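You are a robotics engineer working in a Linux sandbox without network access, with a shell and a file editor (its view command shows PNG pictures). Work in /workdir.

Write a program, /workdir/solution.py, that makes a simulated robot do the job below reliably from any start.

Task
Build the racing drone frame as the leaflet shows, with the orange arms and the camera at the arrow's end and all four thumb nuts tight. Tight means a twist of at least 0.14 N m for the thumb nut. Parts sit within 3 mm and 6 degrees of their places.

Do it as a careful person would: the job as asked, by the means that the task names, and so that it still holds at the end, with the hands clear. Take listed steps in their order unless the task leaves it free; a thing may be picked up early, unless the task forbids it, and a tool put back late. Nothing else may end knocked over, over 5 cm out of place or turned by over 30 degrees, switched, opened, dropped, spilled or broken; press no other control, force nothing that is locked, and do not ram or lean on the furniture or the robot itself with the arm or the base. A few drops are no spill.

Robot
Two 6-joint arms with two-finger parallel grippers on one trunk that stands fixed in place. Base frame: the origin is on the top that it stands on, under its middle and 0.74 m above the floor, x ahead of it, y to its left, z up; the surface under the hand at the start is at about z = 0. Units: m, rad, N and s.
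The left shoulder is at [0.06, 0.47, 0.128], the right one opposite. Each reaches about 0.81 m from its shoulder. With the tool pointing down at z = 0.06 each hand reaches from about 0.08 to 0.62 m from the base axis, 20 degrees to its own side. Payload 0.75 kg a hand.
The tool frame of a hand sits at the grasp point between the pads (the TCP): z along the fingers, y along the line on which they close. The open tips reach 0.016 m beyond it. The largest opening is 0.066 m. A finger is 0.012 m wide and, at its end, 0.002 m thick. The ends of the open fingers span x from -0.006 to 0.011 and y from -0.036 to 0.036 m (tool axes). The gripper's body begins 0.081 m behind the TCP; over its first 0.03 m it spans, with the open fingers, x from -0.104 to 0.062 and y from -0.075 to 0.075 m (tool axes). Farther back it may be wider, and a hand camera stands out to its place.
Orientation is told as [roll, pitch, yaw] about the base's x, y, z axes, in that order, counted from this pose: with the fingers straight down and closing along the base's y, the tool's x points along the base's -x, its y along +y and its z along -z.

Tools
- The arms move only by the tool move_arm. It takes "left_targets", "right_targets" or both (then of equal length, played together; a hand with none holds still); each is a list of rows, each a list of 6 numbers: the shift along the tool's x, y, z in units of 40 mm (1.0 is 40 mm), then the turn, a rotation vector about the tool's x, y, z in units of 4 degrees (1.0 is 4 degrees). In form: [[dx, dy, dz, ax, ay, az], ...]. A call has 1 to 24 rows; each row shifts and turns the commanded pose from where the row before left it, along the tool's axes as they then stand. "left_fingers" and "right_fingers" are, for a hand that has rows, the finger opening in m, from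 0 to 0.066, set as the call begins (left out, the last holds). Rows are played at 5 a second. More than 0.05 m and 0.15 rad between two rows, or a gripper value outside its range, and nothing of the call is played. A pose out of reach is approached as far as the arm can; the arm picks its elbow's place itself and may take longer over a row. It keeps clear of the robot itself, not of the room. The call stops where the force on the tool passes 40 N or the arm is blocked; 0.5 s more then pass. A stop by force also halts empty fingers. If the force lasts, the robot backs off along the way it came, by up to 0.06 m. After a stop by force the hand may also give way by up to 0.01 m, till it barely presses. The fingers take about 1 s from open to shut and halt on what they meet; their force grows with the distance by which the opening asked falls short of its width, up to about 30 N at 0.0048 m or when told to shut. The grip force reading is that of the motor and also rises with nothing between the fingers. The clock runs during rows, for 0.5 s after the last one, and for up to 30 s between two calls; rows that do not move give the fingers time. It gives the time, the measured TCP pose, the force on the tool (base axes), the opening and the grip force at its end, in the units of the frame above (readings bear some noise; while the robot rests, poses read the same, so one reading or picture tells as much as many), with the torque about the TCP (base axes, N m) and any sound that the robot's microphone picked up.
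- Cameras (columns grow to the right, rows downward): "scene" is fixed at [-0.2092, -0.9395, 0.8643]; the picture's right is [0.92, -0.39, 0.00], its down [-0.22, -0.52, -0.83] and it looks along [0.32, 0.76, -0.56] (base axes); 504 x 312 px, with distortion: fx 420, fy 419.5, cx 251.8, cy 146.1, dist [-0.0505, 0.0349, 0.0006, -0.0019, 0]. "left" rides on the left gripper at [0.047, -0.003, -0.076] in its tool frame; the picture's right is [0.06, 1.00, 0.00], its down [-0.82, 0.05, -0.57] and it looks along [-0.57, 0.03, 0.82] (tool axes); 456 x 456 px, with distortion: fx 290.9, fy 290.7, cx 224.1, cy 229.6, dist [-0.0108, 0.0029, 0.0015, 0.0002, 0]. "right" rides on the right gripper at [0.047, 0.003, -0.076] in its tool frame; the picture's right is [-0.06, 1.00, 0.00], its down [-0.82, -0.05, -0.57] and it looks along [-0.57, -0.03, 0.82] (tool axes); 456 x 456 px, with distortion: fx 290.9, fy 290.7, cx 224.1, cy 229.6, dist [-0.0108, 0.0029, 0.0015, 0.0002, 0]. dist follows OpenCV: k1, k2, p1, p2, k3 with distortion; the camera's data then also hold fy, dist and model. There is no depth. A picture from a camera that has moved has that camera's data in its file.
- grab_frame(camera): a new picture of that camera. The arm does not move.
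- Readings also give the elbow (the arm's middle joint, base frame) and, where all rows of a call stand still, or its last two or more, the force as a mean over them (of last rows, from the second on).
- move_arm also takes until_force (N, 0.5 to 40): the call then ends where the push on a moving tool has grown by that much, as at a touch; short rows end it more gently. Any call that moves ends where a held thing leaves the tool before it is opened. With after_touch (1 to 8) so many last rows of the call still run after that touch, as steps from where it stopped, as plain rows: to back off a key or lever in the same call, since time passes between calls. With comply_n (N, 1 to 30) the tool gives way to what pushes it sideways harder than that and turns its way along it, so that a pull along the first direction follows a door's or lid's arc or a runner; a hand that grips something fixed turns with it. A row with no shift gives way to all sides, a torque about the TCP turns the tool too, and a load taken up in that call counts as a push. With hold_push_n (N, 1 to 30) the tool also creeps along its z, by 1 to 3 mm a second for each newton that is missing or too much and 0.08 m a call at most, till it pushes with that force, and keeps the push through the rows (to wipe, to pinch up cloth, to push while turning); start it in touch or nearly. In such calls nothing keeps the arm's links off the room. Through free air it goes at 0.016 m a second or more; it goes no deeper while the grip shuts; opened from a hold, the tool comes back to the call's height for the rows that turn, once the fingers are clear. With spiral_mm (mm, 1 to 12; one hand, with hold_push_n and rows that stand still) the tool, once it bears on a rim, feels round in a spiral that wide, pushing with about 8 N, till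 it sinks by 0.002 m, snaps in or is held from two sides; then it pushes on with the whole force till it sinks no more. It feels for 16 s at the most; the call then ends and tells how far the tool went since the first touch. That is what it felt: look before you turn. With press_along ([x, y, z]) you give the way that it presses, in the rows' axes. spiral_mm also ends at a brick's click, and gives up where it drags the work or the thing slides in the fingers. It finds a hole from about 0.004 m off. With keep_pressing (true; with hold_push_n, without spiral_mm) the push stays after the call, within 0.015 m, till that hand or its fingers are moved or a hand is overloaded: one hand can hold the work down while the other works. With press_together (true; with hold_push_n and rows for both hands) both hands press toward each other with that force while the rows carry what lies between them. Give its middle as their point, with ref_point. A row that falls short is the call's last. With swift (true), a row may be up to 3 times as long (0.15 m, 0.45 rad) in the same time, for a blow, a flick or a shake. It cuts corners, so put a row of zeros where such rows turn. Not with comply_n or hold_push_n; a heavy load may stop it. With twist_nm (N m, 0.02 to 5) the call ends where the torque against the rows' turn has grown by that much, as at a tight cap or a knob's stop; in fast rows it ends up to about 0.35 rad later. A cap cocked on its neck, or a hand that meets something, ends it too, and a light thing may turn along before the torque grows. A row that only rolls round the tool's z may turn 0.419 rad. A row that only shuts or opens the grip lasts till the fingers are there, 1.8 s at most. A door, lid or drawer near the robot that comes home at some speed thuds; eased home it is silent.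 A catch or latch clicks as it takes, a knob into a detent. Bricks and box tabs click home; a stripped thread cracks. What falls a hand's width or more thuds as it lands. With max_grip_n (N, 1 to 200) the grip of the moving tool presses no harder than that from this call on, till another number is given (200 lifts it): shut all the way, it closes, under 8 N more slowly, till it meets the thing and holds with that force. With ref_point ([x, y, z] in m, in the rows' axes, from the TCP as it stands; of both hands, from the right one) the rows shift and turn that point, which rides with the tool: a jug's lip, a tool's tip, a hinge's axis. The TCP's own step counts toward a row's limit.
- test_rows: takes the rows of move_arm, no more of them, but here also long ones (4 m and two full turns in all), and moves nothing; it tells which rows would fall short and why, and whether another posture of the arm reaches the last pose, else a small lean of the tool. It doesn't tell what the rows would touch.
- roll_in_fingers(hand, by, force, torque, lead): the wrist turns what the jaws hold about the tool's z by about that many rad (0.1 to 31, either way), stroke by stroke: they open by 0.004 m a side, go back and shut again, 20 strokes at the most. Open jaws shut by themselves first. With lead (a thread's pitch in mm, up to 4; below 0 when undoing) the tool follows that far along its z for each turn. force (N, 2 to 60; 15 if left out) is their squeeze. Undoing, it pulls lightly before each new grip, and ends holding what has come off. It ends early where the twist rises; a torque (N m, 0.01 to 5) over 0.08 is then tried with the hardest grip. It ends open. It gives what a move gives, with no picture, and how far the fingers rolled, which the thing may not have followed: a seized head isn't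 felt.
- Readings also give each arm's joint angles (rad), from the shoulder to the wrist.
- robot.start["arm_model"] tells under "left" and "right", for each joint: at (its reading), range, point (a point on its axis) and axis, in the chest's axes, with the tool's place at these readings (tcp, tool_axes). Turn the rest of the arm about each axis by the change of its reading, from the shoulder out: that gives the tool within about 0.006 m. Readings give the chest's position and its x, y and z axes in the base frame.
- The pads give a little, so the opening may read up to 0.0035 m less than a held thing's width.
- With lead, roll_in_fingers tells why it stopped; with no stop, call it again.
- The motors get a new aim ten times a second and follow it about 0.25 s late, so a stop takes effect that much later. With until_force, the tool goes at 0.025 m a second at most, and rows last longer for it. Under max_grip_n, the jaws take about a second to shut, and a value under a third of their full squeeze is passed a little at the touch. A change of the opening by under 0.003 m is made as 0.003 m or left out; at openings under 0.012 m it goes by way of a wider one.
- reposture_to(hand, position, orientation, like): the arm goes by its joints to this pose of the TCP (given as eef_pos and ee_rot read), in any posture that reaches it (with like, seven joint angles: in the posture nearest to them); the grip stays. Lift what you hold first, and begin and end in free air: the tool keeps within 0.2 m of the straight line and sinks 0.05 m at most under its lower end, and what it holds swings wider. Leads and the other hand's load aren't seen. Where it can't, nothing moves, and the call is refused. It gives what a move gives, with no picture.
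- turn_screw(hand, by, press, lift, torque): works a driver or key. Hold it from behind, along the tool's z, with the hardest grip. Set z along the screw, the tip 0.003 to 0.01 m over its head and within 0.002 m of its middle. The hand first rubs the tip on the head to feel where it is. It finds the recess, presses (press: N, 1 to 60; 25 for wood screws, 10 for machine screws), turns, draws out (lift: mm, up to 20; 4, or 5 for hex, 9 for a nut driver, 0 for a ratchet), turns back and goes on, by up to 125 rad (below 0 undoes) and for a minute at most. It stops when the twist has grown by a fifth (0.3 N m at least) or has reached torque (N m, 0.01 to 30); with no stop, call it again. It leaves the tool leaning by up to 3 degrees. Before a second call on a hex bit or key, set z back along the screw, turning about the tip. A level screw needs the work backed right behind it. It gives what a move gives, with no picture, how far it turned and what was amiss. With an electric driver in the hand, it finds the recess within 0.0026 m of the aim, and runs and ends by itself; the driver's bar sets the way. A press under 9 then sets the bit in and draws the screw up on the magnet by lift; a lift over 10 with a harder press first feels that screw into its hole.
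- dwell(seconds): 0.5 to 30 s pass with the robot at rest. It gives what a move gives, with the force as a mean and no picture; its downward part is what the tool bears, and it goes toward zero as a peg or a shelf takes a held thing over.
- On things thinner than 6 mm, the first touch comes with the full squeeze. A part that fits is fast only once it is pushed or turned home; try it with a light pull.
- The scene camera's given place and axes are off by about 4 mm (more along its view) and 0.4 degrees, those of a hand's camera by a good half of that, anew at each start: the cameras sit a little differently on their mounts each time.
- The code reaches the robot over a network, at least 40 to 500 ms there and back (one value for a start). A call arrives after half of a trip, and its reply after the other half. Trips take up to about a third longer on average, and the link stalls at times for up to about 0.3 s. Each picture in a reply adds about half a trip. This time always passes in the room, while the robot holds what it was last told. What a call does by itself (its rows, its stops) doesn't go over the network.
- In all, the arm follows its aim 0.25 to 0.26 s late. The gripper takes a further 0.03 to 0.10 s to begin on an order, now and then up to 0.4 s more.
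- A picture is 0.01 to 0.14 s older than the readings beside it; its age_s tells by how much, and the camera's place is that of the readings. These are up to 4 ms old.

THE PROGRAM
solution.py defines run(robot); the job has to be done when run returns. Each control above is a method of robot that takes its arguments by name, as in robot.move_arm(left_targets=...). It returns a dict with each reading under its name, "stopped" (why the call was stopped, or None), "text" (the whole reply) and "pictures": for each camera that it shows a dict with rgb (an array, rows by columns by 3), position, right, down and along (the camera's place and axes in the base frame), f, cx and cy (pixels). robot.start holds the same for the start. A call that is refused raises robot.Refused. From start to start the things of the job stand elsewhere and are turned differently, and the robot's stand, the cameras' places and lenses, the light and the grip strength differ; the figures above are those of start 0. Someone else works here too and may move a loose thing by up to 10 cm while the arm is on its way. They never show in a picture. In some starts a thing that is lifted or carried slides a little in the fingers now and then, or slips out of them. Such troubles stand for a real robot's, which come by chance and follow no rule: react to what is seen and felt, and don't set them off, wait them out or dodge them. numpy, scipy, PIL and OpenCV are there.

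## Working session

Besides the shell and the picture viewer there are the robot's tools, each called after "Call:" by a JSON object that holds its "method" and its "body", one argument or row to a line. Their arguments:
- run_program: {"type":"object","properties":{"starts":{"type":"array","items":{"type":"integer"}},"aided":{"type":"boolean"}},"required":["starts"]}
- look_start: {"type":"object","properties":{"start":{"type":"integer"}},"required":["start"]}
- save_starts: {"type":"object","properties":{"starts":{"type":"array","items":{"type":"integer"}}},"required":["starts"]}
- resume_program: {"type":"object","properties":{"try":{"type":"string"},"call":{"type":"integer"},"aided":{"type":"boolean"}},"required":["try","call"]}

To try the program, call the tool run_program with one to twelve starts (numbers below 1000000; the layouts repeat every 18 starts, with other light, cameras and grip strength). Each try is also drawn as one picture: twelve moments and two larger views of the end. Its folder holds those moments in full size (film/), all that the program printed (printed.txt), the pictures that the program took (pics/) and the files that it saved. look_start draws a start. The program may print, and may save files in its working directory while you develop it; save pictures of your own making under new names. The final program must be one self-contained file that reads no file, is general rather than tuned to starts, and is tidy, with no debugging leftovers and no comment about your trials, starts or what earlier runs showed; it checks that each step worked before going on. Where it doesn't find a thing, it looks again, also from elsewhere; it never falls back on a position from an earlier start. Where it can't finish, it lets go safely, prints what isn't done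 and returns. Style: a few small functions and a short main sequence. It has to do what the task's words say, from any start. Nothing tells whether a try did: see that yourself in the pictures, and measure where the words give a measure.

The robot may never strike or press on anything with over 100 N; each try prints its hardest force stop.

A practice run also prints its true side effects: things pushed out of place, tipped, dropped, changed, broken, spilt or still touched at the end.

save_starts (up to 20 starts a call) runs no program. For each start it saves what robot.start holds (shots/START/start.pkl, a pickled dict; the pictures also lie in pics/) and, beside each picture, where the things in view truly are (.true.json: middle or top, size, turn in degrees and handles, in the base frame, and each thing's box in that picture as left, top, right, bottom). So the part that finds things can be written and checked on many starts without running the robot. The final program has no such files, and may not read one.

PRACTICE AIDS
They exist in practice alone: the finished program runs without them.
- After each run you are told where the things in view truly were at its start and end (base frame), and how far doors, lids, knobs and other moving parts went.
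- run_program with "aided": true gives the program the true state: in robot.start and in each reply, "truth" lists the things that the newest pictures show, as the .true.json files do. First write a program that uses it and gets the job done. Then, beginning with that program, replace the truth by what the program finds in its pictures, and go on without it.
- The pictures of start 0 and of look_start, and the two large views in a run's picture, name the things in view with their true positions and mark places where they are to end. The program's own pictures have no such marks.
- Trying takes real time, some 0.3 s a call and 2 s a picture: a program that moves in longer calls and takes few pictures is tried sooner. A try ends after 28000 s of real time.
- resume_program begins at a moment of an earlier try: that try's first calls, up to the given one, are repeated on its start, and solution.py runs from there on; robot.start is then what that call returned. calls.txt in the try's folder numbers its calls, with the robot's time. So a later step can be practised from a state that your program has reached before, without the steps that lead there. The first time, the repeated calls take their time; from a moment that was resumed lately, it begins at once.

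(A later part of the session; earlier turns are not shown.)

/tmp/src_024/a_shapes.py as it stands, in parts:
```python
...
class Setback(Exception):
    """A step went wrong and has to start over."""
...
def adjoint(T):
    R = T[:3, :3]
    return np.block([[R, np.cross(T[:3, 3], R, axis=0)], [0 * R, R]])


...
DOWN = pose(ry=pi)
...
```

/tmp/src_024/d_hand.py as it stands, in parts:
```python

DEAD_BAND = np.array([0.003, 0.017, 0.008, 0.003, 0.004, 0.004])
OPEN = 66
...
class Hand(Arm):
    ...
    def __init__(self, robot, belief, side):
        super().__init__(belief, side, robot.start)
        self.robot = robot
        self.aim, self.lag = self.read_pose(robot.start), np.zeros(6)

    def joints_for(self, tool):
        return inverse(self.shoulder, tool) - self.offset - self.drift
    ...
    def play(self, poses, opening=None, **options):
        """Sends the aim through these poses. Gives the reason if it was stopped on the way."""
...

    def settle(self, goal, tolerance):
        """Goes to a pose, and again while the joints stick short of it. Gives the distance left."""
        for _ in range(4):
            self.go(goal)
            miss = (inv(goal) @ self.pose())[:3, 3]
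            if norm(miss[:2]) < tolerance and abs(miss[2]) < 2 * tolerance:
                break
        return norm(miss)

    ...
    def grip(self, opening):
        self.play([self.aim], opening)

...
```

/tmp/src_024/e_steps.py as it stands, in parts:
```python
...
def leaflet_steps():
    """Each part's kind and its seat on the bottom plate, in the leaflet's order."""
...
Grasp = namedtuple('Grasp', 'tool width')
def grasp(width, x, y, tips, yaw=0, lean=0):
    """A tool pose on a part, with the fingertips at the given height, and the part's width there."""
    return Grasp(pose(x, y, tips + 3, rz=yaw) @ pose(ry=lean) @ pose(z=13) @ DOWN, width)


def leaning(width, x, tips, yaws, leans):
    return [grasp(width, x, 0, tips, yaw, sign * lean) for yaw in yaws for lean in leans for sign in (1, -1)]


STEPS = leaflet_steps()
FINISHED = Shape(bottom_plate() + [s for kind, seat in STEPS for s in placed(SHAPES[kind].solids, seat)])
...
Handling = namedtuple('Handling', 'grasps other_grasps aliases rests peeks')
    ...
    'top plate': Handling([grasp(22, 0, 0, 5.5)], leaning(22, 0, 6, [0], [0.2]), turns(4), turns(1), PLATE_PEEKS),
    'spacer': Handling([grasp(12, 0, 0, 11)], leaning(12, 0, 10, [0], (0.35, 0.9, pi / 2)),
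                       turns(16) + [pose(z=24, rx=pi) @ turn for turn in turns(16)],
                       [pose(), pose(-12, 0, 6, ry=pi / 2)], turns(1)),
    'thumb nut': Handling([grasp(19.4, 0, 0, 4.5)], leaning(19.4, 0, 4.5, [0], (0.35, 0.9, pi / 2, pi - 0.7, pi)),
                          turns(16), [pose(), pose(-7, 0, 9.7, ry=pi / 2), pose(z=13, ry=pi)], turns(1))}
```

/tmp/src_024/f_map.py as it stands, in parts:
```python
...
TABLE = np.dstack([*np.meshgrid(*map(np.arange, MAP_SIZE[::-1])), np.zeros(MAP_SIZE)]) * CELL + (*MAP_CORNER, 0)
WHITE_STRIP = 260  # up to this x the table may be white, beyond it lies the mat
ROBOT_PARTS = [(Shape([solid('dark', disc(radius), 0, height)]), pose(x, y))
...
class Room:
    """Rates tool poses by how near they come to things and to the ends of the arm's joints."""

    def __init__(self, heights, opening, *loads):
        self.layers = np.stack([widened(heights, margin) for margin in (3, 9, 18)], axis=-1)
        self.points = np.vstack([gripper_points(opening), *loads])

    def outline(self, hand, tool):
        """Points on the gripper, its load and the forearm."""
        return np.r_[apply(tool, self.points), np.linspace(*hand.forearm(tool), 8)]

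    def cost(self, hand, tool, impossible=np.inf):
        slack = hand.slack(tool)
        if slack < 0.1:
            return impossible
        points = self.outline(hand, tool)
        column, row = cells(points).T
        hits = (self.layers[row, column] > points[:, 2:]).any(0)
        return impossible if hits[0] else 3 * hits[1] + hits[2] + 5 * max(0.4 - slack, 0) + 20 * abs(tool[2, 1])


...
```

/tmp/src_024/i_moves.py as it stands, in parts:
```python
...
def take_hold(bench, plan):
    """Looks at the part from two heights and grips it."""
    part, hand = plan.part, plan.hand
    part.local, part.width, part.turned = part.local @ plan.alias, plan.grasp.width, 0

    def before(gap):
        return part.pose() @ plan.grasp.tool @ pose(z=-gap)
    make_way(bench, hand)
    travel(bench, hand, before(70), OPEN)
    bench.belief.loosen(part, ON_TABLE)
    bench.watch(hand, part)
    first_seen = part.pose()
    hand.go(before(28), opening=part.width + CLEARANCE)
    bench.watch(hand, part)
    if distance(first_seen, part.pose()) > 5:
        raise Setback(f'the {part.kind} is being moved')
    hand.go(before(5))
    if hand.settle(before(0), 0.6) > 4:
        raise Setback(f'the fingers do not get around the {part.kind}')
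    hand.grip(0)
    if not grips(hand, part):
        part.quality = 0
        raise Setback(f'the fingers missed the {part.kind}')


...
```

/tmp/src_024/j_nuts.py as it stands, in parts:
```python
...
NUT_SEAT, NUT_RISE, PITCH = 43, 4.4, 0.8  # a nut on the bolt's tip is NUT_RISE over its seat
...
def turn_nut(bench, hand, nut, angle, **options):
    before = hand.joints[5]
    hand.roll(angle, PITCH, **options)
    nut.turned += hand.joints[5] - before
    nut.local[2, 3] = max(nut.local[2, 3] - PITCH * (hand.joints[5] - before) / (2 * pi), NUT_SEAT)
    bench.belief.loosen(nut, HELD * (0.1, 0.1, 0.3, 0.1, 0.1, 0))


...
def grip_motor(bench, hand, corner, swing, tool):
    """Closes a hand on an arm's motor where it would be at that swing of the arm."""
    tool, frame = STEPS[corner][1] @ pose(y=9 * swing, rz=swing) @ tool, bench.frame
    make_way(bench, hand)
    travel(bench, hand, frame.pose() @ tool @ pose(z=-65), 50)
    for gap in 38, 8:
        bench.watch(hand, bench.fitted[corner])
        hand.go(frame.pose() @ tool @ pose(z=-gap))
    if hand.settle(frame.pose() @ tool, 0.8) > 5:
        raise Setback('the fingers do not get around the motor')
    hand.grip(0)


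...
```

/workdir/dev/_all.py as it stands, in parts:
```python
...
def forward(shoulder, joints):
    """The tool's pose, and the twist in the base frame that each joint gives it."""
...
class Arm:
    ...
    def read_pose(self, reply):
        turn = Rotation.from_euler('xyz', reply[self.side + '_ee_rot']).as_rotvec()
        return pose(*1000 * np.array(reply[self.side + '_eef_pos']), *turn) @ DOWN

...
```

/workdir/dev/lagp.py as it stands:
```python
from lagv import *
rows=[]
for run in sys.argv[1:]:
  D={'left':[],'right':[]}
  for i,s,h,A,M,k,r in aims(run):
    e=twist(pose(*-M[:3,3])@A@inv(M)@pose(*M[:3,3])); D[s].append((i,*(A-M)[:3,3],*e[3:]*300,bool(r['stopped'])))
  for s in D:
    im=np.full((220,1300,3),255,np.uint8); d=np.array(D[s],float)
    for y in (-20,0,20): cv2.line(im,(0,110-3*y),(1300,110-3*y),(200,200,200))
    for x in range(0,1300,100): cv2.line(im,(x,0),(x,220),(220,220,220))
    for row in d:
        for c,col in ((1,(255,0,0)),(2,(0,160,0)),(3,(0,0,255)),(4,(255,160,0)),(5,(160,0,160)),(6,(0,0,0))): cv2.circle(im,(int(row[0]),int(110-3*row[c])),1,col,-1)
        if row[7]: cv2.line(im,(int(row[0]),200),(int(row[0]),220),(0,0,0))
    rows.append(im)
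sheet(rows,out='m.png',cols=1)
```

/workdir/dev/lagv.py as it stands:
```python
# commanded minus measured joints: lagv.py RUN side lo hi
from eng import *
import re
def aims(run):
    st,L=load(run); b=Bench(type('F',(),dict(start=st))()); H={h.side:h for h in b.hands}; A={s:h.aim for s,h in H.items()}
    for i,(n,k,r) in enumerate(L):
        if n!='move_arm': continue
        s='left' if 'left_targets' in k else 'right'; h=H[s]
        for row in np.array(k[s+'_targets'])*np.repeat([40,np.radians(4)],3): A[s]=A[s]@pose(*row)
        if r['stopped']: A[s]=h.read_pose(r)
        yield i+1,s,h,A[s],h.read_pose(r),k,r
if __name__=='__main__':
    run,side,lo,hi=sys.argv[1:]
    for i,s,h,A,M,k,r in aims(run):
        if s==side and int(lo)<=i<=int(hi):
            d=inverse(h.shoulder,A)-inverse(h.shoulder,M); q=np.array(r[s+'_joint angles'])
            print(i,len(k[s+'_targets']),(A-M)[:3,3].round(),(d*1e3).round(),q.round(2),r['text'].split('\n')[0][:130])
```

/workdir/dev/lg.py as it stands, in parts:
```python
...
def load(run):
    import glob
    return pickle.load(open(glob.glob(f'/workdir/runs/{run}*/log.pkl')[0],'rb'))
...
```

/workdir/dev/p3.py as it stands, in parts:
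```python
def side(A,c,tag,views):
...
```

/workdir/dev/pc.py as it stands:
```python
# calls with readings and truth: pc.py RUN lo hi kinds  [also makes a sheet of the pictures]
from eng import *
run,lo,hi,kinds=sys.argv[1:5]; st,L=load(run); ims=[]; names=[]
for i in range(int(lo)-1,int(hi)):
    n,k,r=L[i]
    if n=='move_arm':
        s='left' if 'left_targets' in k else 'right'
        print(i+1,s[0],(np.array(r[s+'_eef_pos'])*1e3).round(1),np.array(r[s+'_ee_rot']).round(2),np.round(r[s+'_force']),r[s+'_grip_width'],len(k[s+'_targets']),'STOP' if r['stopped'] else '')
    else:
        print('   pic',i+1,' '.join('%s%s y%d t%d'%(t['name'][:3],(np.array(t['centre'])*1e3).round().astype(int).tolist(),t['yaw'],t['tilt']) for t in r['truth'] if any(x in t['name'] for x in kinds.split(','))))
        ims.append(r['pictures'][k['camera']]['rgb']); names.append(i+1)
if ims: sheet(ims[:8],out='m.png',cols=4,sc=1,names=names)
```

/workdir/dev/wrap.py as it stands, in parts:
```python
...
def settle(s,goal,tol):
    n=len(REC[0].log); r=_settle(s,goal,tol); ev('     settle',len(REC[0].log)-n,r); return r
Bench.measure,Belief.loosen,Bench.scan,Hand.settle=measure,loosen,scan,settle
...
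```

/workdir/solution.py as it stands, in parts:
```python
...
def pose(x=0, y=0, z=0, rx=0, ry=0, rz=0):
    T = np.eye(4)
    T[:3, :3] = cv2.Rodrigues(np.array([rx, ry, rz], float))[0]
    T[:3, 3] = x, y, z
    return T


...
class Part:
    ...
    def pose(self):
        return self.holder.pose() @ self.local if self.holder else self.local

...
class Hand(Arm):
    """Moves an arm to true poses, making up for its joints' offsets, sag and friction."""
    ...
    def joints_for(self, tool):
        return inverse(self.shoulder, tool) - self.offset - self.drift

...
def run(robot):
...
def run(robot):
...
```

View /workdir/dev/m.png

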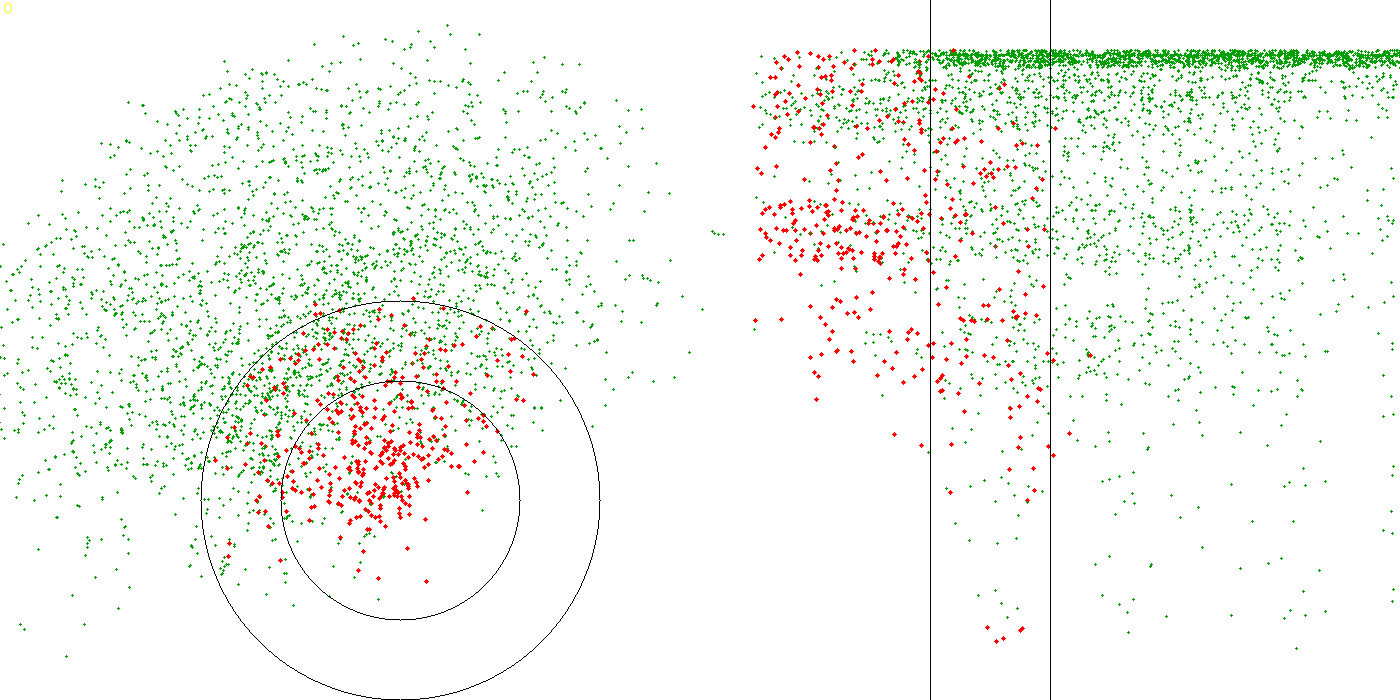

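```bash
cd /workdir/dev; export OMP_NUM_THREADS=1 OPENBLAS_NUM_THREADS=1; python lagv.py 024_start122 right 1030 1066 | cut -c1-150; python pc.py 024_start122 1029 1052 bottom | grep pic; grep -n "^10[5-7]" ../runs/024_start122/events.txt | head -24 | cut -c1-120
```

```text
1032 24 [ 2. -3. -8.] [-18.  10.  15. -20. -31.   6.] [ 1.82 -0.15  0.    2.49 -1.22  0.52 -1.44] time: 1501.5
1034 1 [ 1.  3. -3.] [-16.  12.  -6. -16. -25.   6.] [ 1.76 -0.04  0.    2.48 -1.36  0.47 -1.32] time: 1503.1
1036 1 [ 1.  3. -4.] [-17.  16.  -3. -56. -25.  38.] [ 1.7   0.07  0.    2.44 -1.52  0.42 -1.19] time: 1504.8
1037 1 [ 2.  2. -3.] [-14.  12.  -2. -46. -17.  32.] [ 1.68  0.11  0.    2.42 -1.61  0.42 -1.11] time: 1505.8
1038 1 [-0.  2. -2.] [ -6.   9.  -0. -48. -11.  44.] [ 1.68  0.12  0.    2.42 -1.61  0.43 -1.11] time: 1506.8
1039 1 [ 0. -0. -3.] [ -5.   8.   5. -37.  -7.  34.] [ 1.68  0.12  0.    2.42 -1.62  0.43 -1.1 ] time: 1507.8
1040 1 [ 0. -1. -4.] [-11.   8.   6. -39. -21.  27.] [ 1.69  0.12  0.    2.42 -1.62  0.45 -1.09] time: 1508.8
1041 1 [ 0. -1. -5.] [-12.   8.   7. -45. -23.  30.] [ 1.69  0.12  0.    2.42 -1.62  0.45 -1.08] time: 1510.9
1042 2 [ 1. -3.  3.] [-12. -30.  18.   4. -23.  -9.] [ 1.78 -0.07  0.    2.46 -1.22  0.56 -1.47] time: 1512.1
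1043 3 [ 1. -2. -7.] [-15.  10.  13. -17. -29.   1.] [ 1.79 -0.14  0.    2.51 -1.23  0.52 -1.44] time: 1513.5
1045 1 [ 2.  3. -4.] [-22.  12.  -1. -36. -35.  19.] [ 1.74 -0.04  0.    2.48 -1.38  0.46 -1.31] time: 1515.2
1047 1 [ 1.  2. -3.] [-17.  11.  -2. -39. -25.  22.] [ 1.68  0.08  0.    2.44 -1.57  0.4  -1.14] time: 1516.9
1048 1 [ 3.  1. -3.] [-16.   9.  -1. -40. -17.  27.] [ 1.67  0.11  0.    2.43 -1.64  0.41 -1.08] time: 1518.0
1049 1 [ 1.  1. -2.] [ -7.   8.  -1. -31.  -7.  24.] [ 1.67  0.12  0.    2.42 -1.64  0.41 -1.08] time: 1519.0
1050 1 [-0.  1. -2.] [ -5.   7.   1. -32.  -9.  27.] [ 1.67  0.12  0.    2.42 -1.65  0.42 -1.08] time: 1520.2
1051 1 [ 0. -1. -3.] [ -6.   7.   4. -26. -11.  18.] [ 1.67  0.12  0.    2.42 -1.66  0.42 -1.07] time: 1521.3
1052 1 [ 0. -0. -3.] [ -5.   8.   3. -31.  -9.  23.] [ 1.67  0.12  0.    2.42 -1.65  0.42 -1.08] time: 1522.5
1053 2 [ 1. -2.  3.] [-13. -25.  11.  14. -19. -25.] [ 1.77 -0.09  0.    2.48 -1.22  0.53 -1.47] time: 1523.7
1054 24 [ 4.  2. -3.] [-12.  17. -10.  10.  -5. -13.] [ 1.18  0.04  0.    1.98 -0.02  1.05 -0.15] time: 1529.7
1055 22 [ 3. -0. -8.] [ -5.  29. -13.  -4.   5. -10.] [0.57 0.21 0.   2.1  0.97 0.96 1.18] time: 1535.0
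1057 1 [ 5.  3. -3.] [ -1.  23. -24.  -7.   3.  -4.] [0.63 0.26 0.   2.07 1.03 0.91 1.15] time: 1536.7
1059 1 [ 5.  3. -4.] [ -4.  24. -23.   1.   6. -12.] [0.69 0.32 0.   2.05 1.1  0.84 1.1 ] time: 1538.5
1060 1 [ 5.  3. -3.] [ -4.  22. -23.  -5.   7.  -6.] [0.71 0.34 0.   2.04 1.14 0.83 1.06] time: 1539.5
1061 1 [ 4.  2. -2.] [ -6.  19. -21.  -6.  13.  -6.] [0.71 0.35 0.   2.04 1.16 0.83 1.04] time: 1540.7
1062 1 [ 2.  1. -1.] [ -5.  12. -13.  -3.  12. -14.] [0.7  0.35 0.   2.04 1.16 0.83 1.03] time: 1541.8
1063 1 [ 3.  1. -1.] [ -5.  15. -17.  -5.  14.  -5.] [0.71 0.35 0.   2.04 1.17 0.83 1.02] time: 1542.8
1064 1 [ 3.  1. -2.] [ -5.  15. -16.  -3.   9.  -6.] [0.71 0.35 0.   2.04 1.17 0.83 1.02] time: 1544.2
   pic 1029 bot[201, 24, 25] y174 t0
   pic 1033 bot[201, 24, 25] y174 t0
   pic 1035 bot[201, 24, 25] y174 t0
   pic 1044 bot[201, 24, 25] y174 t0
   pic 1046 bot[201, 24, 25] y174 t0
692:1051      settle 4 9.317
693:1051 ! grip_motor the fingers do not get around the motor
694:1051 ! tighten the fingers do not get around the motor
695:1051 > free_hands 
696:1053 < swing_of 2 = 0.016
697:1053 > tighten  c1 left motor 2 lean 0.80 yaw -0.36 0.016
698:1053 > grip_motor  right 2 0.016 (87.9 -3.3 24.1|-0.42 -2.31 -0.18)
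699:1056      SURPRISE white arm#4
700:1056      see r white arm#4 0.803 moved 2.2 0.2 4.9|-5 -19 -14
701:1058      see r white arm#4 0.833 moved -0.7 -0.4 -1.0|3 0 5
702:1063      settle 4 0.299
703:1064 > screw_down  left thumb nut#14 (277.0 -94.2 4.3|-0.03 -0.01 -0.88)
704:1075 < idle_torque = 0.021
705:1075 > grip_nut  left thumb nut#14 -0.471
706:1078      SURPRISE orange arm#2
707:1078      see l thumb nut#14 0.985 moved -0.0 -0.2 0.1|1 -0 -3
```

View /workdir/dev/m.png

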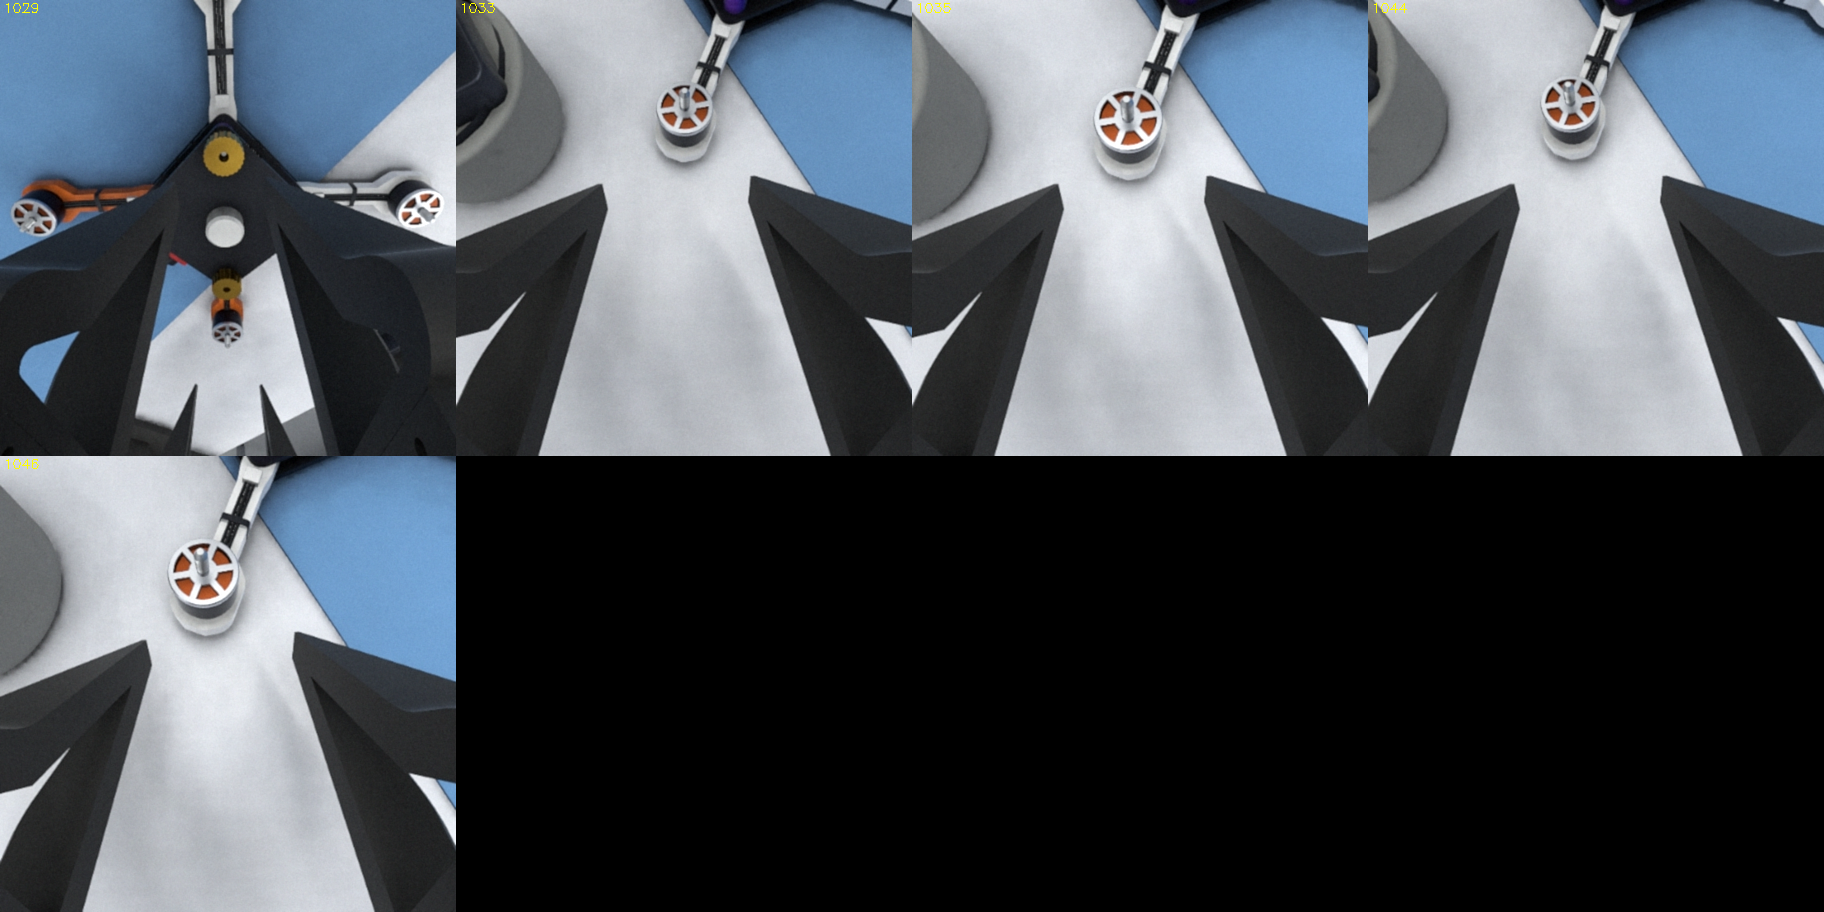

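```bash
cd /workdir/dev; cat rp.py; cat /tmp/rp0.txt | tail -3
```

```text
# exact replay of a run with its own code; dumps its trace
import sys,pickle,numpy as np,os
D='/workdir/runs/'+sys.argv[1]
exec(open(D+'/solution.py').read().split('# ---- dev only')[0])
st,L=pickle.load(open(D+'/log.pkl','rb'))
class Fake:
    class Refused(Exception): pass
    def __init__(s): s.start=st; s.i=0
    def __getattr__(s,name):
        def f(**k):
            n,k0,r=L[s.i]; s.i+=1; assert n==name,(s.i,n,name); return r
        return f
F=Fake(); NCALL=lambda:F.i
exec(open('/workdir/dev/tracer.py').read())
try: run(F)
except Exception as e: print('ended',repr(e))
pickle.dump(TR,open(D+'/trace.pkl','wb')); print(F.i,len(L),len(TR))
Trying again: the spacer seems to lie where no hand can take it.
Giving up: too many setbacks. Not done: fit the spacer, fit the top plate, fit the thumb nut, slide the frame back, fit the thumb nut, slide the frame back, fit the thumb nut, slide the frame back, fit the thumb nut, slide the frame back, tighten the first nut, tighten the next nut, tighten the next nut, tighten the next nut.
394 394 560
```

```bash
cd /workdir/dev; export OMP_NUM_THREADS=1 OPENBLAS_NUM_THREADS=1; cat > rq.py <<'E'
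# replay up to a call, printing the go() internals in a range: rq.py RUN lo hi
import sys,pickle,numpy as np,os
D='/workdir/runs/'+sys.argv[1]; lo,hi=map(int,sys.argv[2:4])
exec(open(D+'/solution.py').read().split('# ---- dev only')[0])
np.set_printoptions(suppress=True,linewidth=200,precision=0)
st,L=pickle.load(open(D+'/log.pkl','rb'))
class Fake:
    class Refused(Exception): pass
    def __init__(s): s.start=st; s.i=0
    def __getattr__(s,name):
        def f(**k):
            n,k0,r=L[s.i]; s.i+=1; assert n==name,(s.i,n,name)
            if s.i>hi: os._exit(0)
            return r
        return f
F=Fake(); _go=Hand.go
def go(s,*t,**k):
    _go(s,*t,**k)
    if F.i>=lo: print(F.i,'err',(s.joints_for(t[-1])-s.joints)*1e3,'lag',s.lag*1e3,'off',s.offset*1e3,'drift',s.drift*1e3,'miss',(inv(t[-1])@s.pose())[:3,3],s.joints_for(t[-1])*1e3,flush=True)
Hand.go=go
run(F)
E
(python rq.py 024_start122 1030 1052 > /tmp/rq.txt 2>&1 &) ; cat > sc3.py <<'E'
from sc import *
from scipy.optimize import minimize
S=[d for d in D if abs(d[1][1,3])>215]
bad=np.array([d[2] for d in S]); T=np.array([d[1] for d in S]); sh=np.array([H[d[0]].shoulder for d in S])
def clear(p):
    z0,z1=p[:2]; C=p[2:].reshape(-1,4)
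    W=np.einsum('nij,kj->nki',T[:,:3,:3],C[:,:3])+T[:,None,:3,3]-sh[:,None]*(1,1,0)
    W[...,2]-=np.clip(W[...,2],z0,z1)
    return (norm(W,axis=-1)-C[:,3]).min(1)
def loss(p): c=clear(p)/4*np.where(bad,1,-1); return (np.logaddexp(0,c)*np.where(bad,3,1)).sum()
for init in ([0,0,0,80,0,0,-110,130,0,0,-200,100],[0,0,0,80,-50,0,-100,110,40,0,-100,110,0,0,-200,100],[0,0,0,80,-50,0,-100,110,40,0,-100,110,0,50,-100,100,0,-50,-100,100,0,0,-200,100]):
    r=minimize(loss,np.r_[0,140,init].astype(float),method='L-BFGS-B'); c=clear(r.x)
    print(round(r.fun),r.x[:2].round(),r.x[2:].reshape(-1,4).round().tolist(),[(m,int((bad&(c>m)).sum()),int((~bad&(c<=m)).sum())) for m in (0,5,10,20)])
E
python sc3.py
```

```text
970 [ 0. 49.] [[5.0, -3.0, 6.0, 118.0], [-7.0, 0.0, -95.0, 191.0], [-0.0, 1.0, -200.0, 101.0]] [(0, 56, 181), (5, 34, 254), (10, 16, 334), (20, 6, 561)]
970 [ 0. 49.] [[5.0, -4.0, 6.0, 119.0], [-7.0, 0.0, -95.0, 191.0], [-6.0, -10.0, -107.0, 157.0], [-1.0, 3.0, -201.0, 106.0]] [(0, 57, 180), (5, 34, 254), (10, 16, 334), (20, 6, 563)]
775 [ 2. 47.] [[12.0, 0.0, -19.0, 137.0], [-85.0, -1.0, -119.0, 141.0], [142.0, 50.0, -98.0, 65.0], [-3.0, 29.0, -73.0, 161.0], [-8.0, -26.0, -81.0, 167.0], [14.0, -4.0, -206.0, 151.0]] [(0, 44, 153), (5, 20, 227), (10, 11, 336), (20, 5, 544)]
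```

```bash
sleep 240; cat /tmp/rq.txt
```

```text
1031 err [-22.  22.  -1.  30.  -6. -34.] lag [-15.   7.  -5.   4.   0. -12.] off [ 19.  -6.   6. -61.  -2.  58.] drift [ 0.  1.  0.  0. -1. -0.] miss [ 4. -2. -4.] [ -19. -519. 1980.   61. 1682.  -58.]
1032 err [ -14.   53.    1. -175.   -9.  201.] lag [-10.  26.  31. -13. -49.   4.] off [  8.   1.   8. -29.  -5.  71.] drift [ 0.  0.  0.  0. -1.  0.] miss [ -3.   1. -13.] [ 1805.   -96.  2495. -1387.   513. -1237.]
1034 err [  -1.   37.  -12. -173.   18.  193.] lag [-11.  44.  23. -31. -37.  22.] off [  8.   1.   8. -29.  -5.  71.] drift [ -0.   4.   3.   6. -14.   3.] miss [-10.   4.  -8.] [ 1755.    -9.  2463. -1526.   486. -1131.]
1036 err [  -1.   24.  -10. -203.   24.  212.] lag [-11.  50.  18. -49. -22.  40.] off [  8.   1.   7. -29.  -4.  71.] drift [ 1.  3. -0.  8. -7.  5.] miss [-13.   5.  -6.] [ 1695.    96.  2430. -1717.   443.  -981.]
1037 err [   3.   13.   -4. -161.   15.  173.] lag [-10.  50.  15. -50. -13.  50.] off [  8.   1.   7. -29.  -4.  71.] drift [ 1.  3. -0.  8. -7.  5.] miss [-10.   6.  -3.] [ 1683.   126.  2416. -1766.   439.  -938.]
1038 err [   3.   10.   -1. -158.   11.  171.] lag [ -8.  50.  15. -50.  -6.  50.] off [  8.   1.   7. -29.  -4.  71.] drift [ 1.  3. -0.  8. -7.  5.] miss [-8.  7. -2.] [ 1683.   126.  2416. -1766.   439.  -938.]
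1039 err [   3.   10.   -0. -144.    9.  158.] lag [ -6.  50.  15. -50.  -1.  50.] off [  8.   1.   7. -29.  -4.  71.] drift [ 1.  3. -0.  8. -7.  5.] miss [-7.  6. -2.] [ 1683.   126.  2416. -1766.   439.  -938.]
1040 err [  -6.    9.    0. -144.  -10.  149.] lag [-10.  50.  15. -50.  -7.  50.] off [  8.   1.   7. -29.  -4.  71.] drift [ 1.  3. -0.  7. -7.  5.] miss [-6.  6. -3.] [ 1683.   126.  2416. -1765.   439.  -938.]
Trying again: the fingers do not get around the motor.
1042 err [ -3.   2.  15. -85. -45. 108.] lag [-12.  50.  24. -50. -25.  50.] off [  8.   1.   7. -29.  -4.  71.] drift [ 1.  2. -0.  5. -5.  3.] miss [ 0.  6. -2.] [ 1779.   -71.  2475. -1302.   516. -1361.]
1043 err [  -1.   11.    2. -126.  -21.  133.] lag [-12.  50.  25. -50. -37.  50.] off [  8.   1.   7. -29.  -4.  71.] drift [ 1.  2. -0.  5. -5.  3.] miss [-7.  6. -3.] [ 1792.  -129.  2509. -1349.   499. -1309.]
1045 err [  -4.   13.   -3. -165.    1.  168.] lag [-15.  50.  23. -50. -36.  50.] off [  8.   1.   7. -29.  -4.  70.] drift [ 2.  3.  2.  6. -8.  2.] miss [-11.   4.  -4.] [ 1738.   -23.  2477. -1537.   460. -1143.]
1047 err [   3.   13.   -8. -175.   25.  175.] lag [-13.  50.  18. -50. -21.  50.] off [  8.   1.   7. -29.  -4.  70.] drift [ 2.  2.  1.  7. -1.  3.] miss [-13.   6.  -3.] [ 1686.    92.  2436. -1737.   428.  -971.]
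1048 err [   2.   11.   -4. -161.   15.  163.] lag [-12.  50.  16. -50. -12.  50.] off [  8.   1.   7. -29.  -4.  70.] drift [ 2.  2.  1.  6. -1.  3.] miss [-10.   6.  -3.] [ 1674.   123.  2422. -1787.   425.  -926.]
1049 err [   5.    9.   -2. -147.   16.  157.] lag [ -9.  50.  15. -50.  -2.  50.] off [  8.   1.   7. -29.  -4.  70.] drift [ 2.  2.  1.  6. -1.  3.] miss [-9.  6. -2.] [ 1674.   123.  2422. -1787.   425.  -926.]
1050 err [   3.    8.   -1. -144.    4.  156.] lag [ -7.  50.  14. -50.   0.  50.] off [  8.   1.   7. -29.  -4.  70.] drift [ 2.  2.  1.  6. -1.  3.] miss [-7.  7. -2.] [ 1674.   123.  2422. -1787.   425.  -926.]
1051 err [   0.    9.   -1. -137.   -0.  146.] lag [ -7.  50.  14. -50.   0.  50.] off [  8.   1.   7. -29.  -4.  70.] drift [ 2.  2.  1.  6. -1.  3.] miss [-6.  7. -2.] [ 1674.   123.  2422. -1787.   425.  -926.]
```

```bash
cd /workdir/dev; export OMP_NUM_THREADS=1 OPENBLAS_NUM_THREADS=1; ls ../runs | grep "02[123]"; grep -n "def roll" -A6 ../runs/022_start114/solution.py ../runs/023_start110/solution.py | cut -c1-190; python lagp.py 024_start122 024_start127 022_start114
```

```text
021_start110
021_start111
021_start114
021_start115
021_start118
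021_start119
021_start120
021_start121
022_start110
022_start111
022_start114
022_start115
022_start120
022_start121
023_start110
../runs/022_start114/solution.py:629:    def roll(self, angle, pitch=0, **options):
../runs/022_start114/solution.py-630-        """Turns the tool about its axis, along a thread of that pitch. Gives the reason if it was stopped."""
../runs/022_start114/solution.py-631-        angles = np.linspace(0, angle, int(abs(angle) / 0.41) + 2)[1:]
../runs/022_start114/solution.py-632-        return self.play([self.aim @ pose(z=pitch * a / (2 * pi), rz=a) for a in angles], **options)
../runs/022_start114/solution.py-633-
../runs/022_start114/solution.py-634-    def grip(self, opening):
../runs/022_start114/solution.py-635-        self.play([self.aim], opening)
--
../runs/023_start110/solution.py:629:    def roll(self, angle, pitch=0, **options):
../runs/023_start110/solution.py-630-        """Turns the tool about its axis, along a thread of that pitch. Gives the reason if it was stopped."""
../runs/023_start110/solution.py-631-        angles = np.linspace(0, angle, int(abs(angle) / 0.41) + 2)[1:]
../runs/023_start110/solution.py-632-        return self.play([self.aim @ pose(z=pitch * a / (2 * pi), rz=a) for a in angles], **options)
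../runs/023_start110/solution.py-633-
../runs/023_start110/solution.py-634-    def grip(self, opening):
../runs/023_start110/solution.py-635-        self.play([self.aim], opening)
```

View /workdir/dev/m.png

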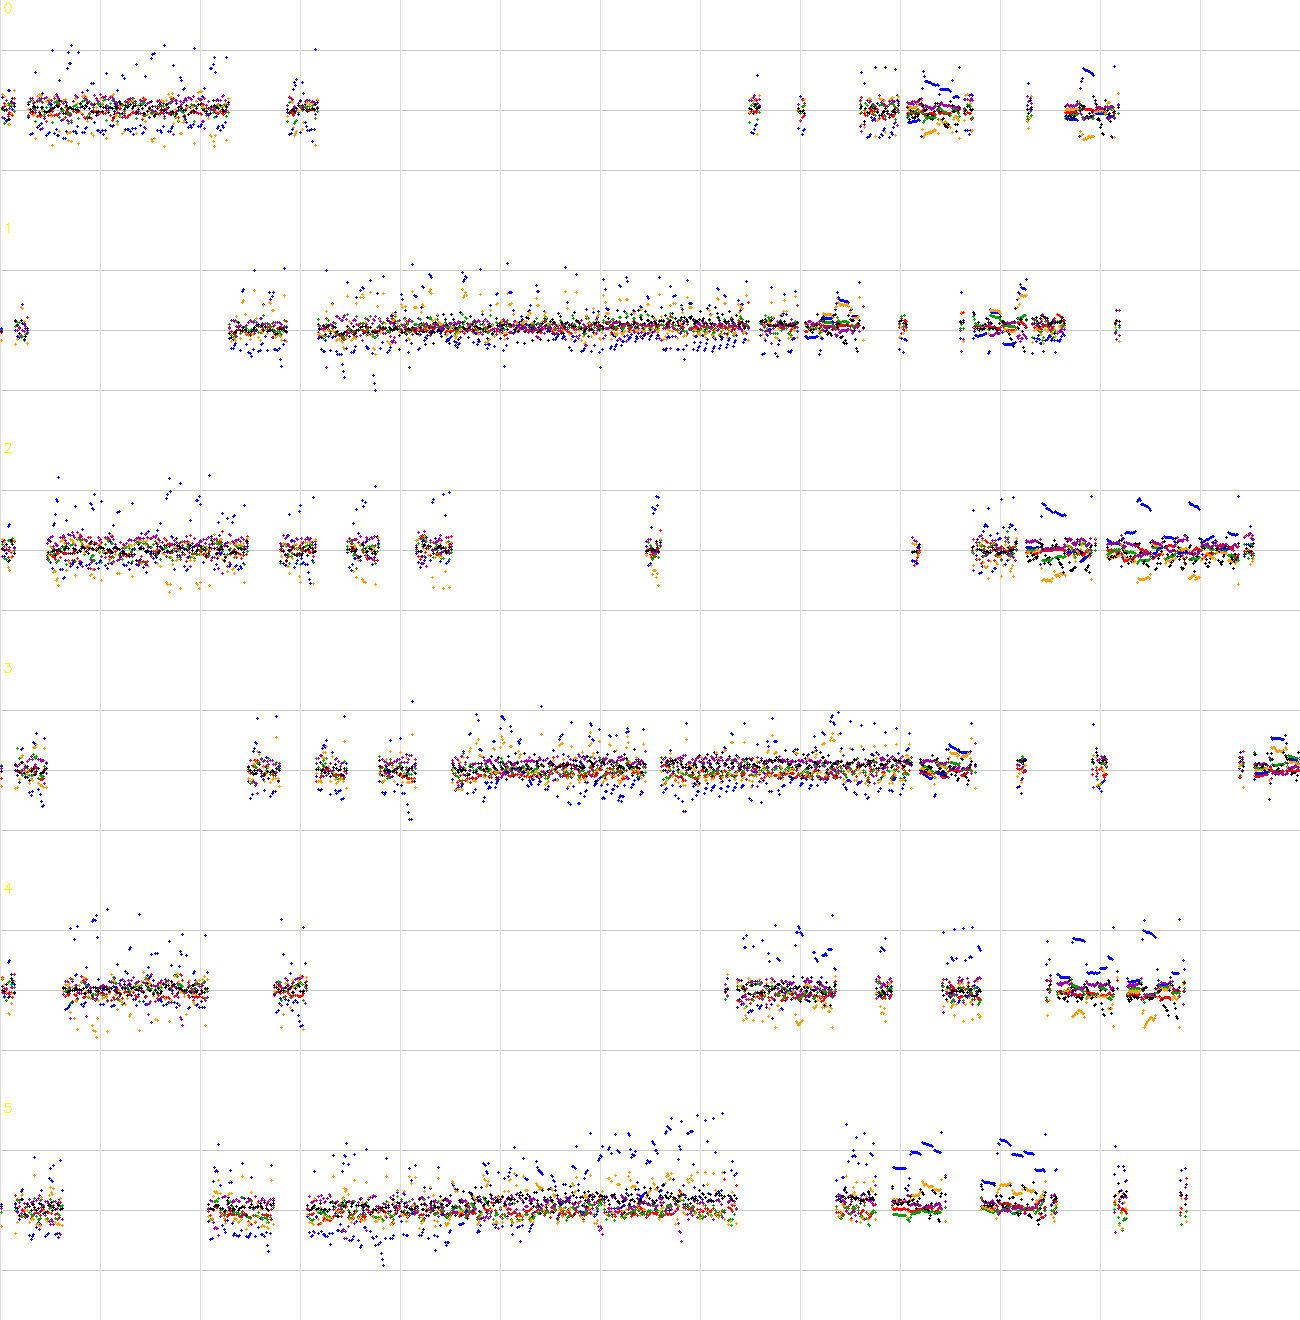

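```bash
cd /workdir; python - <<'E'
import re
def sub(f,a,b):
    s=open('src/'+f).read(); assert s.count(a)==1,(f,a,s.count(a)); open('src/'+f,'w').write(s.replace(a,b))
sub('d_hand.py','DEAD_BAND = np.array([0.003, 0.017, 0.008, 0.003, 0.004, 0.004])','DEAD_BAND = np.array([0.0025, 0.018, 0.006, 0.002, 0.003, 0.003])')
sub('d_hand.py','''        self.aim, self.lag = self.read_pose(robot.start), np.zeros(6)
''','''        self.aim, self.lag = self.read_pose(robot.start), np.zeros(6)
        self.missed = []  # the tool poses that it did not get to
''')
s=open('src/d_hand.py').read()
a=s.index('    def settle('); b=s.index('    def grip(')
s=s[:a]+'''    def trim(self, shift):
        """Moves the tool a little, mostly by the joints that stick least."""
        tool, screws = forward(self.shoulder, self.joints + self.offset + self.drift)
        effects = (adjoint(pose(*-tool[:3, 3])) @ screws)[:3]
        self.go(pose(*screws @ (np.linalg.pinv(effects / DEAD_BAND) @ shift / DEAD_BAND)) @ tool, learn=0.5)

    def settle(self, goal, tolerance):
        """Goes to a pose and trims the miss, growing more lenient with each try."""
        self.go(goal)
        for limit in np.geomspace(tolerance, 2.2, 8):
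            miss = (inv(goal) @ self.pose())[:3, 3]
            if norm(miss[:2]) < limit and abs(miss[2]) < 2 * limit:
                return
            self.trim(-goal[:3, :3] @ miss)
        self.missed.append(goal)
        raise Setback('the fingers do not get to their place')

    def roll(self, angle, **options):
        self.play([self.aim @ pose(rz=a) for a in np.linspace(0, angle, int(abs(angle) / 0.41) + 2)[1:]], **options)

'''+s[b:]
open('src/d_hand.py','w').write(s)
sub('i_moves.py','''    if hand.settle(before(0), 0.6) > 4:
        raise Setback(f'the fingers do not get around the {part.kind}')
''','''    hand.settle(before(0), 0.6)
''')
sub('j_nuts.py','''    if hand.settle(frame.pose() @ tool, 0.8) > 5:
        raise Setback('the fingers do not get around the motor')
''','''    hand.settle(frame.pose() @ tool, 0.8)
''')
sub('j_nuts.py','hand.roll(angle, PITCH, **options)','hand.roll(angle, **options)')
sub('f_map.py','''        return impossible if hits[0] else 3 * hits[1] + hits[2] + 5 * max(0.4 - slack, 0) + 20 * abs(tool[2, 1])
''','''        if hits[0]:
            return impossible
        to_base = norm(points[points[:, 2] < 160, :2] - hand.shoulder[:2], axis=1).min(initial=BASE_BERTH)
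        misses = sum((norm(T - tool, axis=0) < (0.3, 0.3, 0.3, 15)).all() for T in hand.missed)
        return 3 * hits[1] + hits[2] + 5 * (max(0.4 - slack, 0) + misses) + (BASE_BERTH - to_base) / 4 + 20 * abs(tool[2, 1])
''')
sub('f_map.py','''WHITE_STRIP = 260 ''','''BASE_BERTH = 105  # nearer to a shoulder's axis, the robot may hold its own gripper off
WHITE_STRIP = 260 ''')
sub('f_map.py','"""Rates tool poses by how near they come to things and to the ends of the arm\'s joints."""','"""Rates tool poses by how near they come to things, to the ends of the arm\'s joints and to earlier misses."""')
sub('e_steps.py','''    'spacer': Handling([grasp(12, 0, 0, 11)], leaning(12, 0, 10, [0], (0.35, 0.9, pi / 2)),
''','''    'spacer': Handling([grasp(12, 0, 0, 11)],
                       [*leaning(12, 0, 10, [0], (0.35, 0.9, pi / 2)), *leaning(12, 0, 17, [0], [pi / 2]), by_its_ends(24)],
''')
sub('e_steps.py','''STEPS = leaflet_steps()''','''def by_its_ends(length):
    """The grasp on the two faces of a round part that lies on its side."""
    return Grasp(pose(z=length / 2, rx=pi / 2) @ pose(z=13) @ DOWN, length)


STEPS = leaflet_steps()''')
sub('e_steps.py','''    'thumb nut': Handling([grasp(19.4, 0, 0, 4.5)], leaning(19.4, 0, 4.5, [0], (0.35, 0.9, pi / 2, pi - 0.7, pi)),
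''','''    'thumb nut': Handling([grasp(19.4, 0, 0, 4.5)],
                          [*leaning(19.4, 0, 4.5, [0], (0.35, 0.9, pi / 2, pi - 0.7, pi)), by_its_ends(13)],
''')
E
sed -i "s/n=len(REC\[0\].log); r=_settle(s,goal,tol); ev('     settle',len(REC\[0\].log)-n,r); return r/n=len(REC[0].log)\n    try: _settle(s,goal,tol)\n    finally: ev('     settle',len(REC[0].log)-n,norm((goal-s.pose())[:3,3]),(inv(goal)@s.pose())[:3,3].round(1),twist(inv(goal)@s.pose())[3:].round(2))/" dev/wrap.py; grep -n "def settle" -A4 dev/wrap.py; cat dev/dry.py | head -70; sed -n '/def thumb_nut/,/^$/p;/def spacer/,/^$/p' src/a_shapes.py; grep -n "spacer\|thumb" src/a_shapes.py
```

```text
53:def settle(s,goal,tol):
54-    n=len(REC[0].log)
55-    try: _settle(s,goal,tol)
56-    finally: ev('     settle',len(REC[0].log)-n,norm((goal-s.pose())[:3,3]),(inv(goal)@s.pose())[:3,3].round(1),twist(inv(goal)@s.pose())[3:].round(2))
57-Bench.measure,Belief.loosen,Bench.scan,Hand.settle=measure,loosen,scan,settle
# dry run: perfect kinematics, oracle vision; checks the flow and planning on all layouts
from eng import *
import eng
G=eng.__dict__
def leaflet_pose(n):
    for f in sorted(glob.glob(f'/workdir/shots/{n%18}/pics/*.true.json')):
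        for t in json.load(open(f))['things']:
            if 'leaflet' in t['name']: return t
class Dry:
    class Refused(Exception): pass
    def __init__(s,n):
        s.start=pickle.load(open(f'/workdir/shots/{n}/start.pkl','rb')); s.state={k:v for k,v in s.start.items()}; s.calls=0; s.rows=0; s.b=None; s.spin={}; s.aim={}
    def move_arm(s,**k):
        side='left' if 'left_targets' in k else 'right'; h=[h for h in s.b.hands if h.side==side][0]
        T=s.aim.get(side,h.read_pose(s.state)); qa=inverse(h.shoulder,h.read_pose(s.state)); rows=np.array(k[side+'_targets'])*np.repeat([40,np.radians(4)],3); s.calls+=1; s.rows+=len(rows); stop=None
        assert 0<len(rows)<=24
        for r in rows:
            roll=norm(r[3:5])<1e-6
            assert norm(r[:3])<=50 and norm(r[3:])<=(0.419 if roll else 0.15),r
            T=T@pose(*r)
            q=inverse(h.shoulder,T); err=norm((forward(h.shoulder,q)[0]-T)[:3,3])
            qa=np.clip(qa,q-DEAD_BAND,q+DEAD_BAND)
            if err>3 or (q<h.limits[:,0]-.02).any() or (q>h.limits[:,1]+.02).any(): print('   LIMIT',side,q,err,sys._getframe(3).f_code.co_name,sys._getframe(4).f_code.co_name)
        s.aim[side]=T; T=forward(h.shoulder,qa)[0]
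        s.state[side+'_eef_pos']=T[:3,3]/1e3; s.state[side+'_ee_rot']=Rotation.from_matrix((T@inv(DOWN))[:3,:3]).as_euler('xyz')
        if side+'_fingers' in k:
            w=k[side+'_fingers']*1e3
            if w==0:
                p,g=min(((p,g) for p in s.b.known() for g in HANDLING[p.kind].grasps+HANDLING[p.kind].other_grasps),key=lambda pg:norm((pg[0].pose()@pg[1].tool-T)[:3,3])); w=g.width-1; s.cur=p
            s.state[side+'_grip_width']=w/1e3
        tq=0
        if s.state[side+'_grip_width']<0.02 and getattr(s,'cur',None) in s.b.parts and s.cur.kind=='thumb nut' and s.cur.holder is s.b.frame:
            s.spin[s.cur]=s.spin.get(s.cur,0)+rows[:,5].sum(); s.aim[side]=s.aim[side]@pose(z=rows[:,5].sum()*.8/2/pi); tq=np.clip(0.17*(s.spin[s.cur]-37),0,.28)
            if tq>0 and 'twist_nm' in k: stop='torque'; s.aim[side]=T
        s.state[side+'_torque']=-T[:3,2]*tq
        return dict(s.state,stopped=stop)
def dry(n,verbose=False):
    r=Dry(n); pics=[0]; log=[]
    Bench.measure=lambda *a,**k:1.0
    def watch(b,hand,*parts): pics[0]+=1
    Bench.watch=watch
    def survey(b):
        r.b=b
        for k,T in truth_start(n):
            if k=='leaflet': continue
            p=next(p for p in b.parts if p.kind==k and not p.quality); p.local=T; p.quality=1
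        for i,p in enumerate(p for p in b.parts if not p.quality): print('  missing',p.kind); p.local=pose(200+50*i,-420); p.quality=1
        t=leaflet_pose(n) or dict(centre=[.66,.15]); c=np.array(t['centre'][:2])*1e3
        b.mat=(TABLE[...,0]>WHITE_STRIP-130)&(TABLE[...,0]<c[0]-96)&(abs(TABLE[...,1])<500)
        b.bare=b.mat|(TABLE[...,0]<WHITE_STRIP)&(TABLE[...,0]>-100)&(abs(TABLE[...,1])<600)
        b.foreign=foreign_heights(~((TABLE[...,0]>c[0]-96)&(abs(TABLE[...,1]-c[1])<210)),TABLE[...,0]<WHITE_STRIP)
    G['survey']=survey
    def carry(b,plan):
        log.append('%s:%s'%(plan.hand.side[0],plan.part.kind[:3])); C(b,plan)
    def pick(b,plan):
        log.append(plan.hand.side[0]); P(b,plan)
    def tighten(b,hold,swing):
        c=min(c for c,h in holds(b,hold.corner,hold.motor)); log.append('|c%d%s m%d %.2f/%.1f'%(hold.corner,hold.hand.side[0],hold.motor,np.arccos(-hold.tool[2,2]),c)); TI(b,hold,swing)
    def thread_on(b,hand,part,seat):
        log[-1]+='%.0f'%(10*hand.slack(b.frame.pose()@pose(z=64-seat[2,3])@seat@inv(part.local))); return TH(b,hand,part,seat)
    G['thread_on']=thread_on; G['carry']=carry; G['pick']=pick; G['tighten']=tighten
    t0=time.process_time(); run(r)
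    if verbose: return r.b
    print(n,'cpu %.0f calls %d rows %d pics %d'%(time.process_time()-t0,r.calls,r.rows,pics[0]),'site',twist(r.b.frame.pose())[[0,1,5]].round(1),' '.join(log))
C,P,TI,TH=carry,pick,tighten,thread_on
if __name__=='__main__':
    for n in sys.argv[1:]: dry(int(n))
219:    'spacer': Shape([solid('purple', disc(6.2), 0.6, 23.8)]),
220:    'thumb nut': Shape([solid('dark', disc(7.4), 0, 3, holes=[(0, 0, 2.3)]),
```

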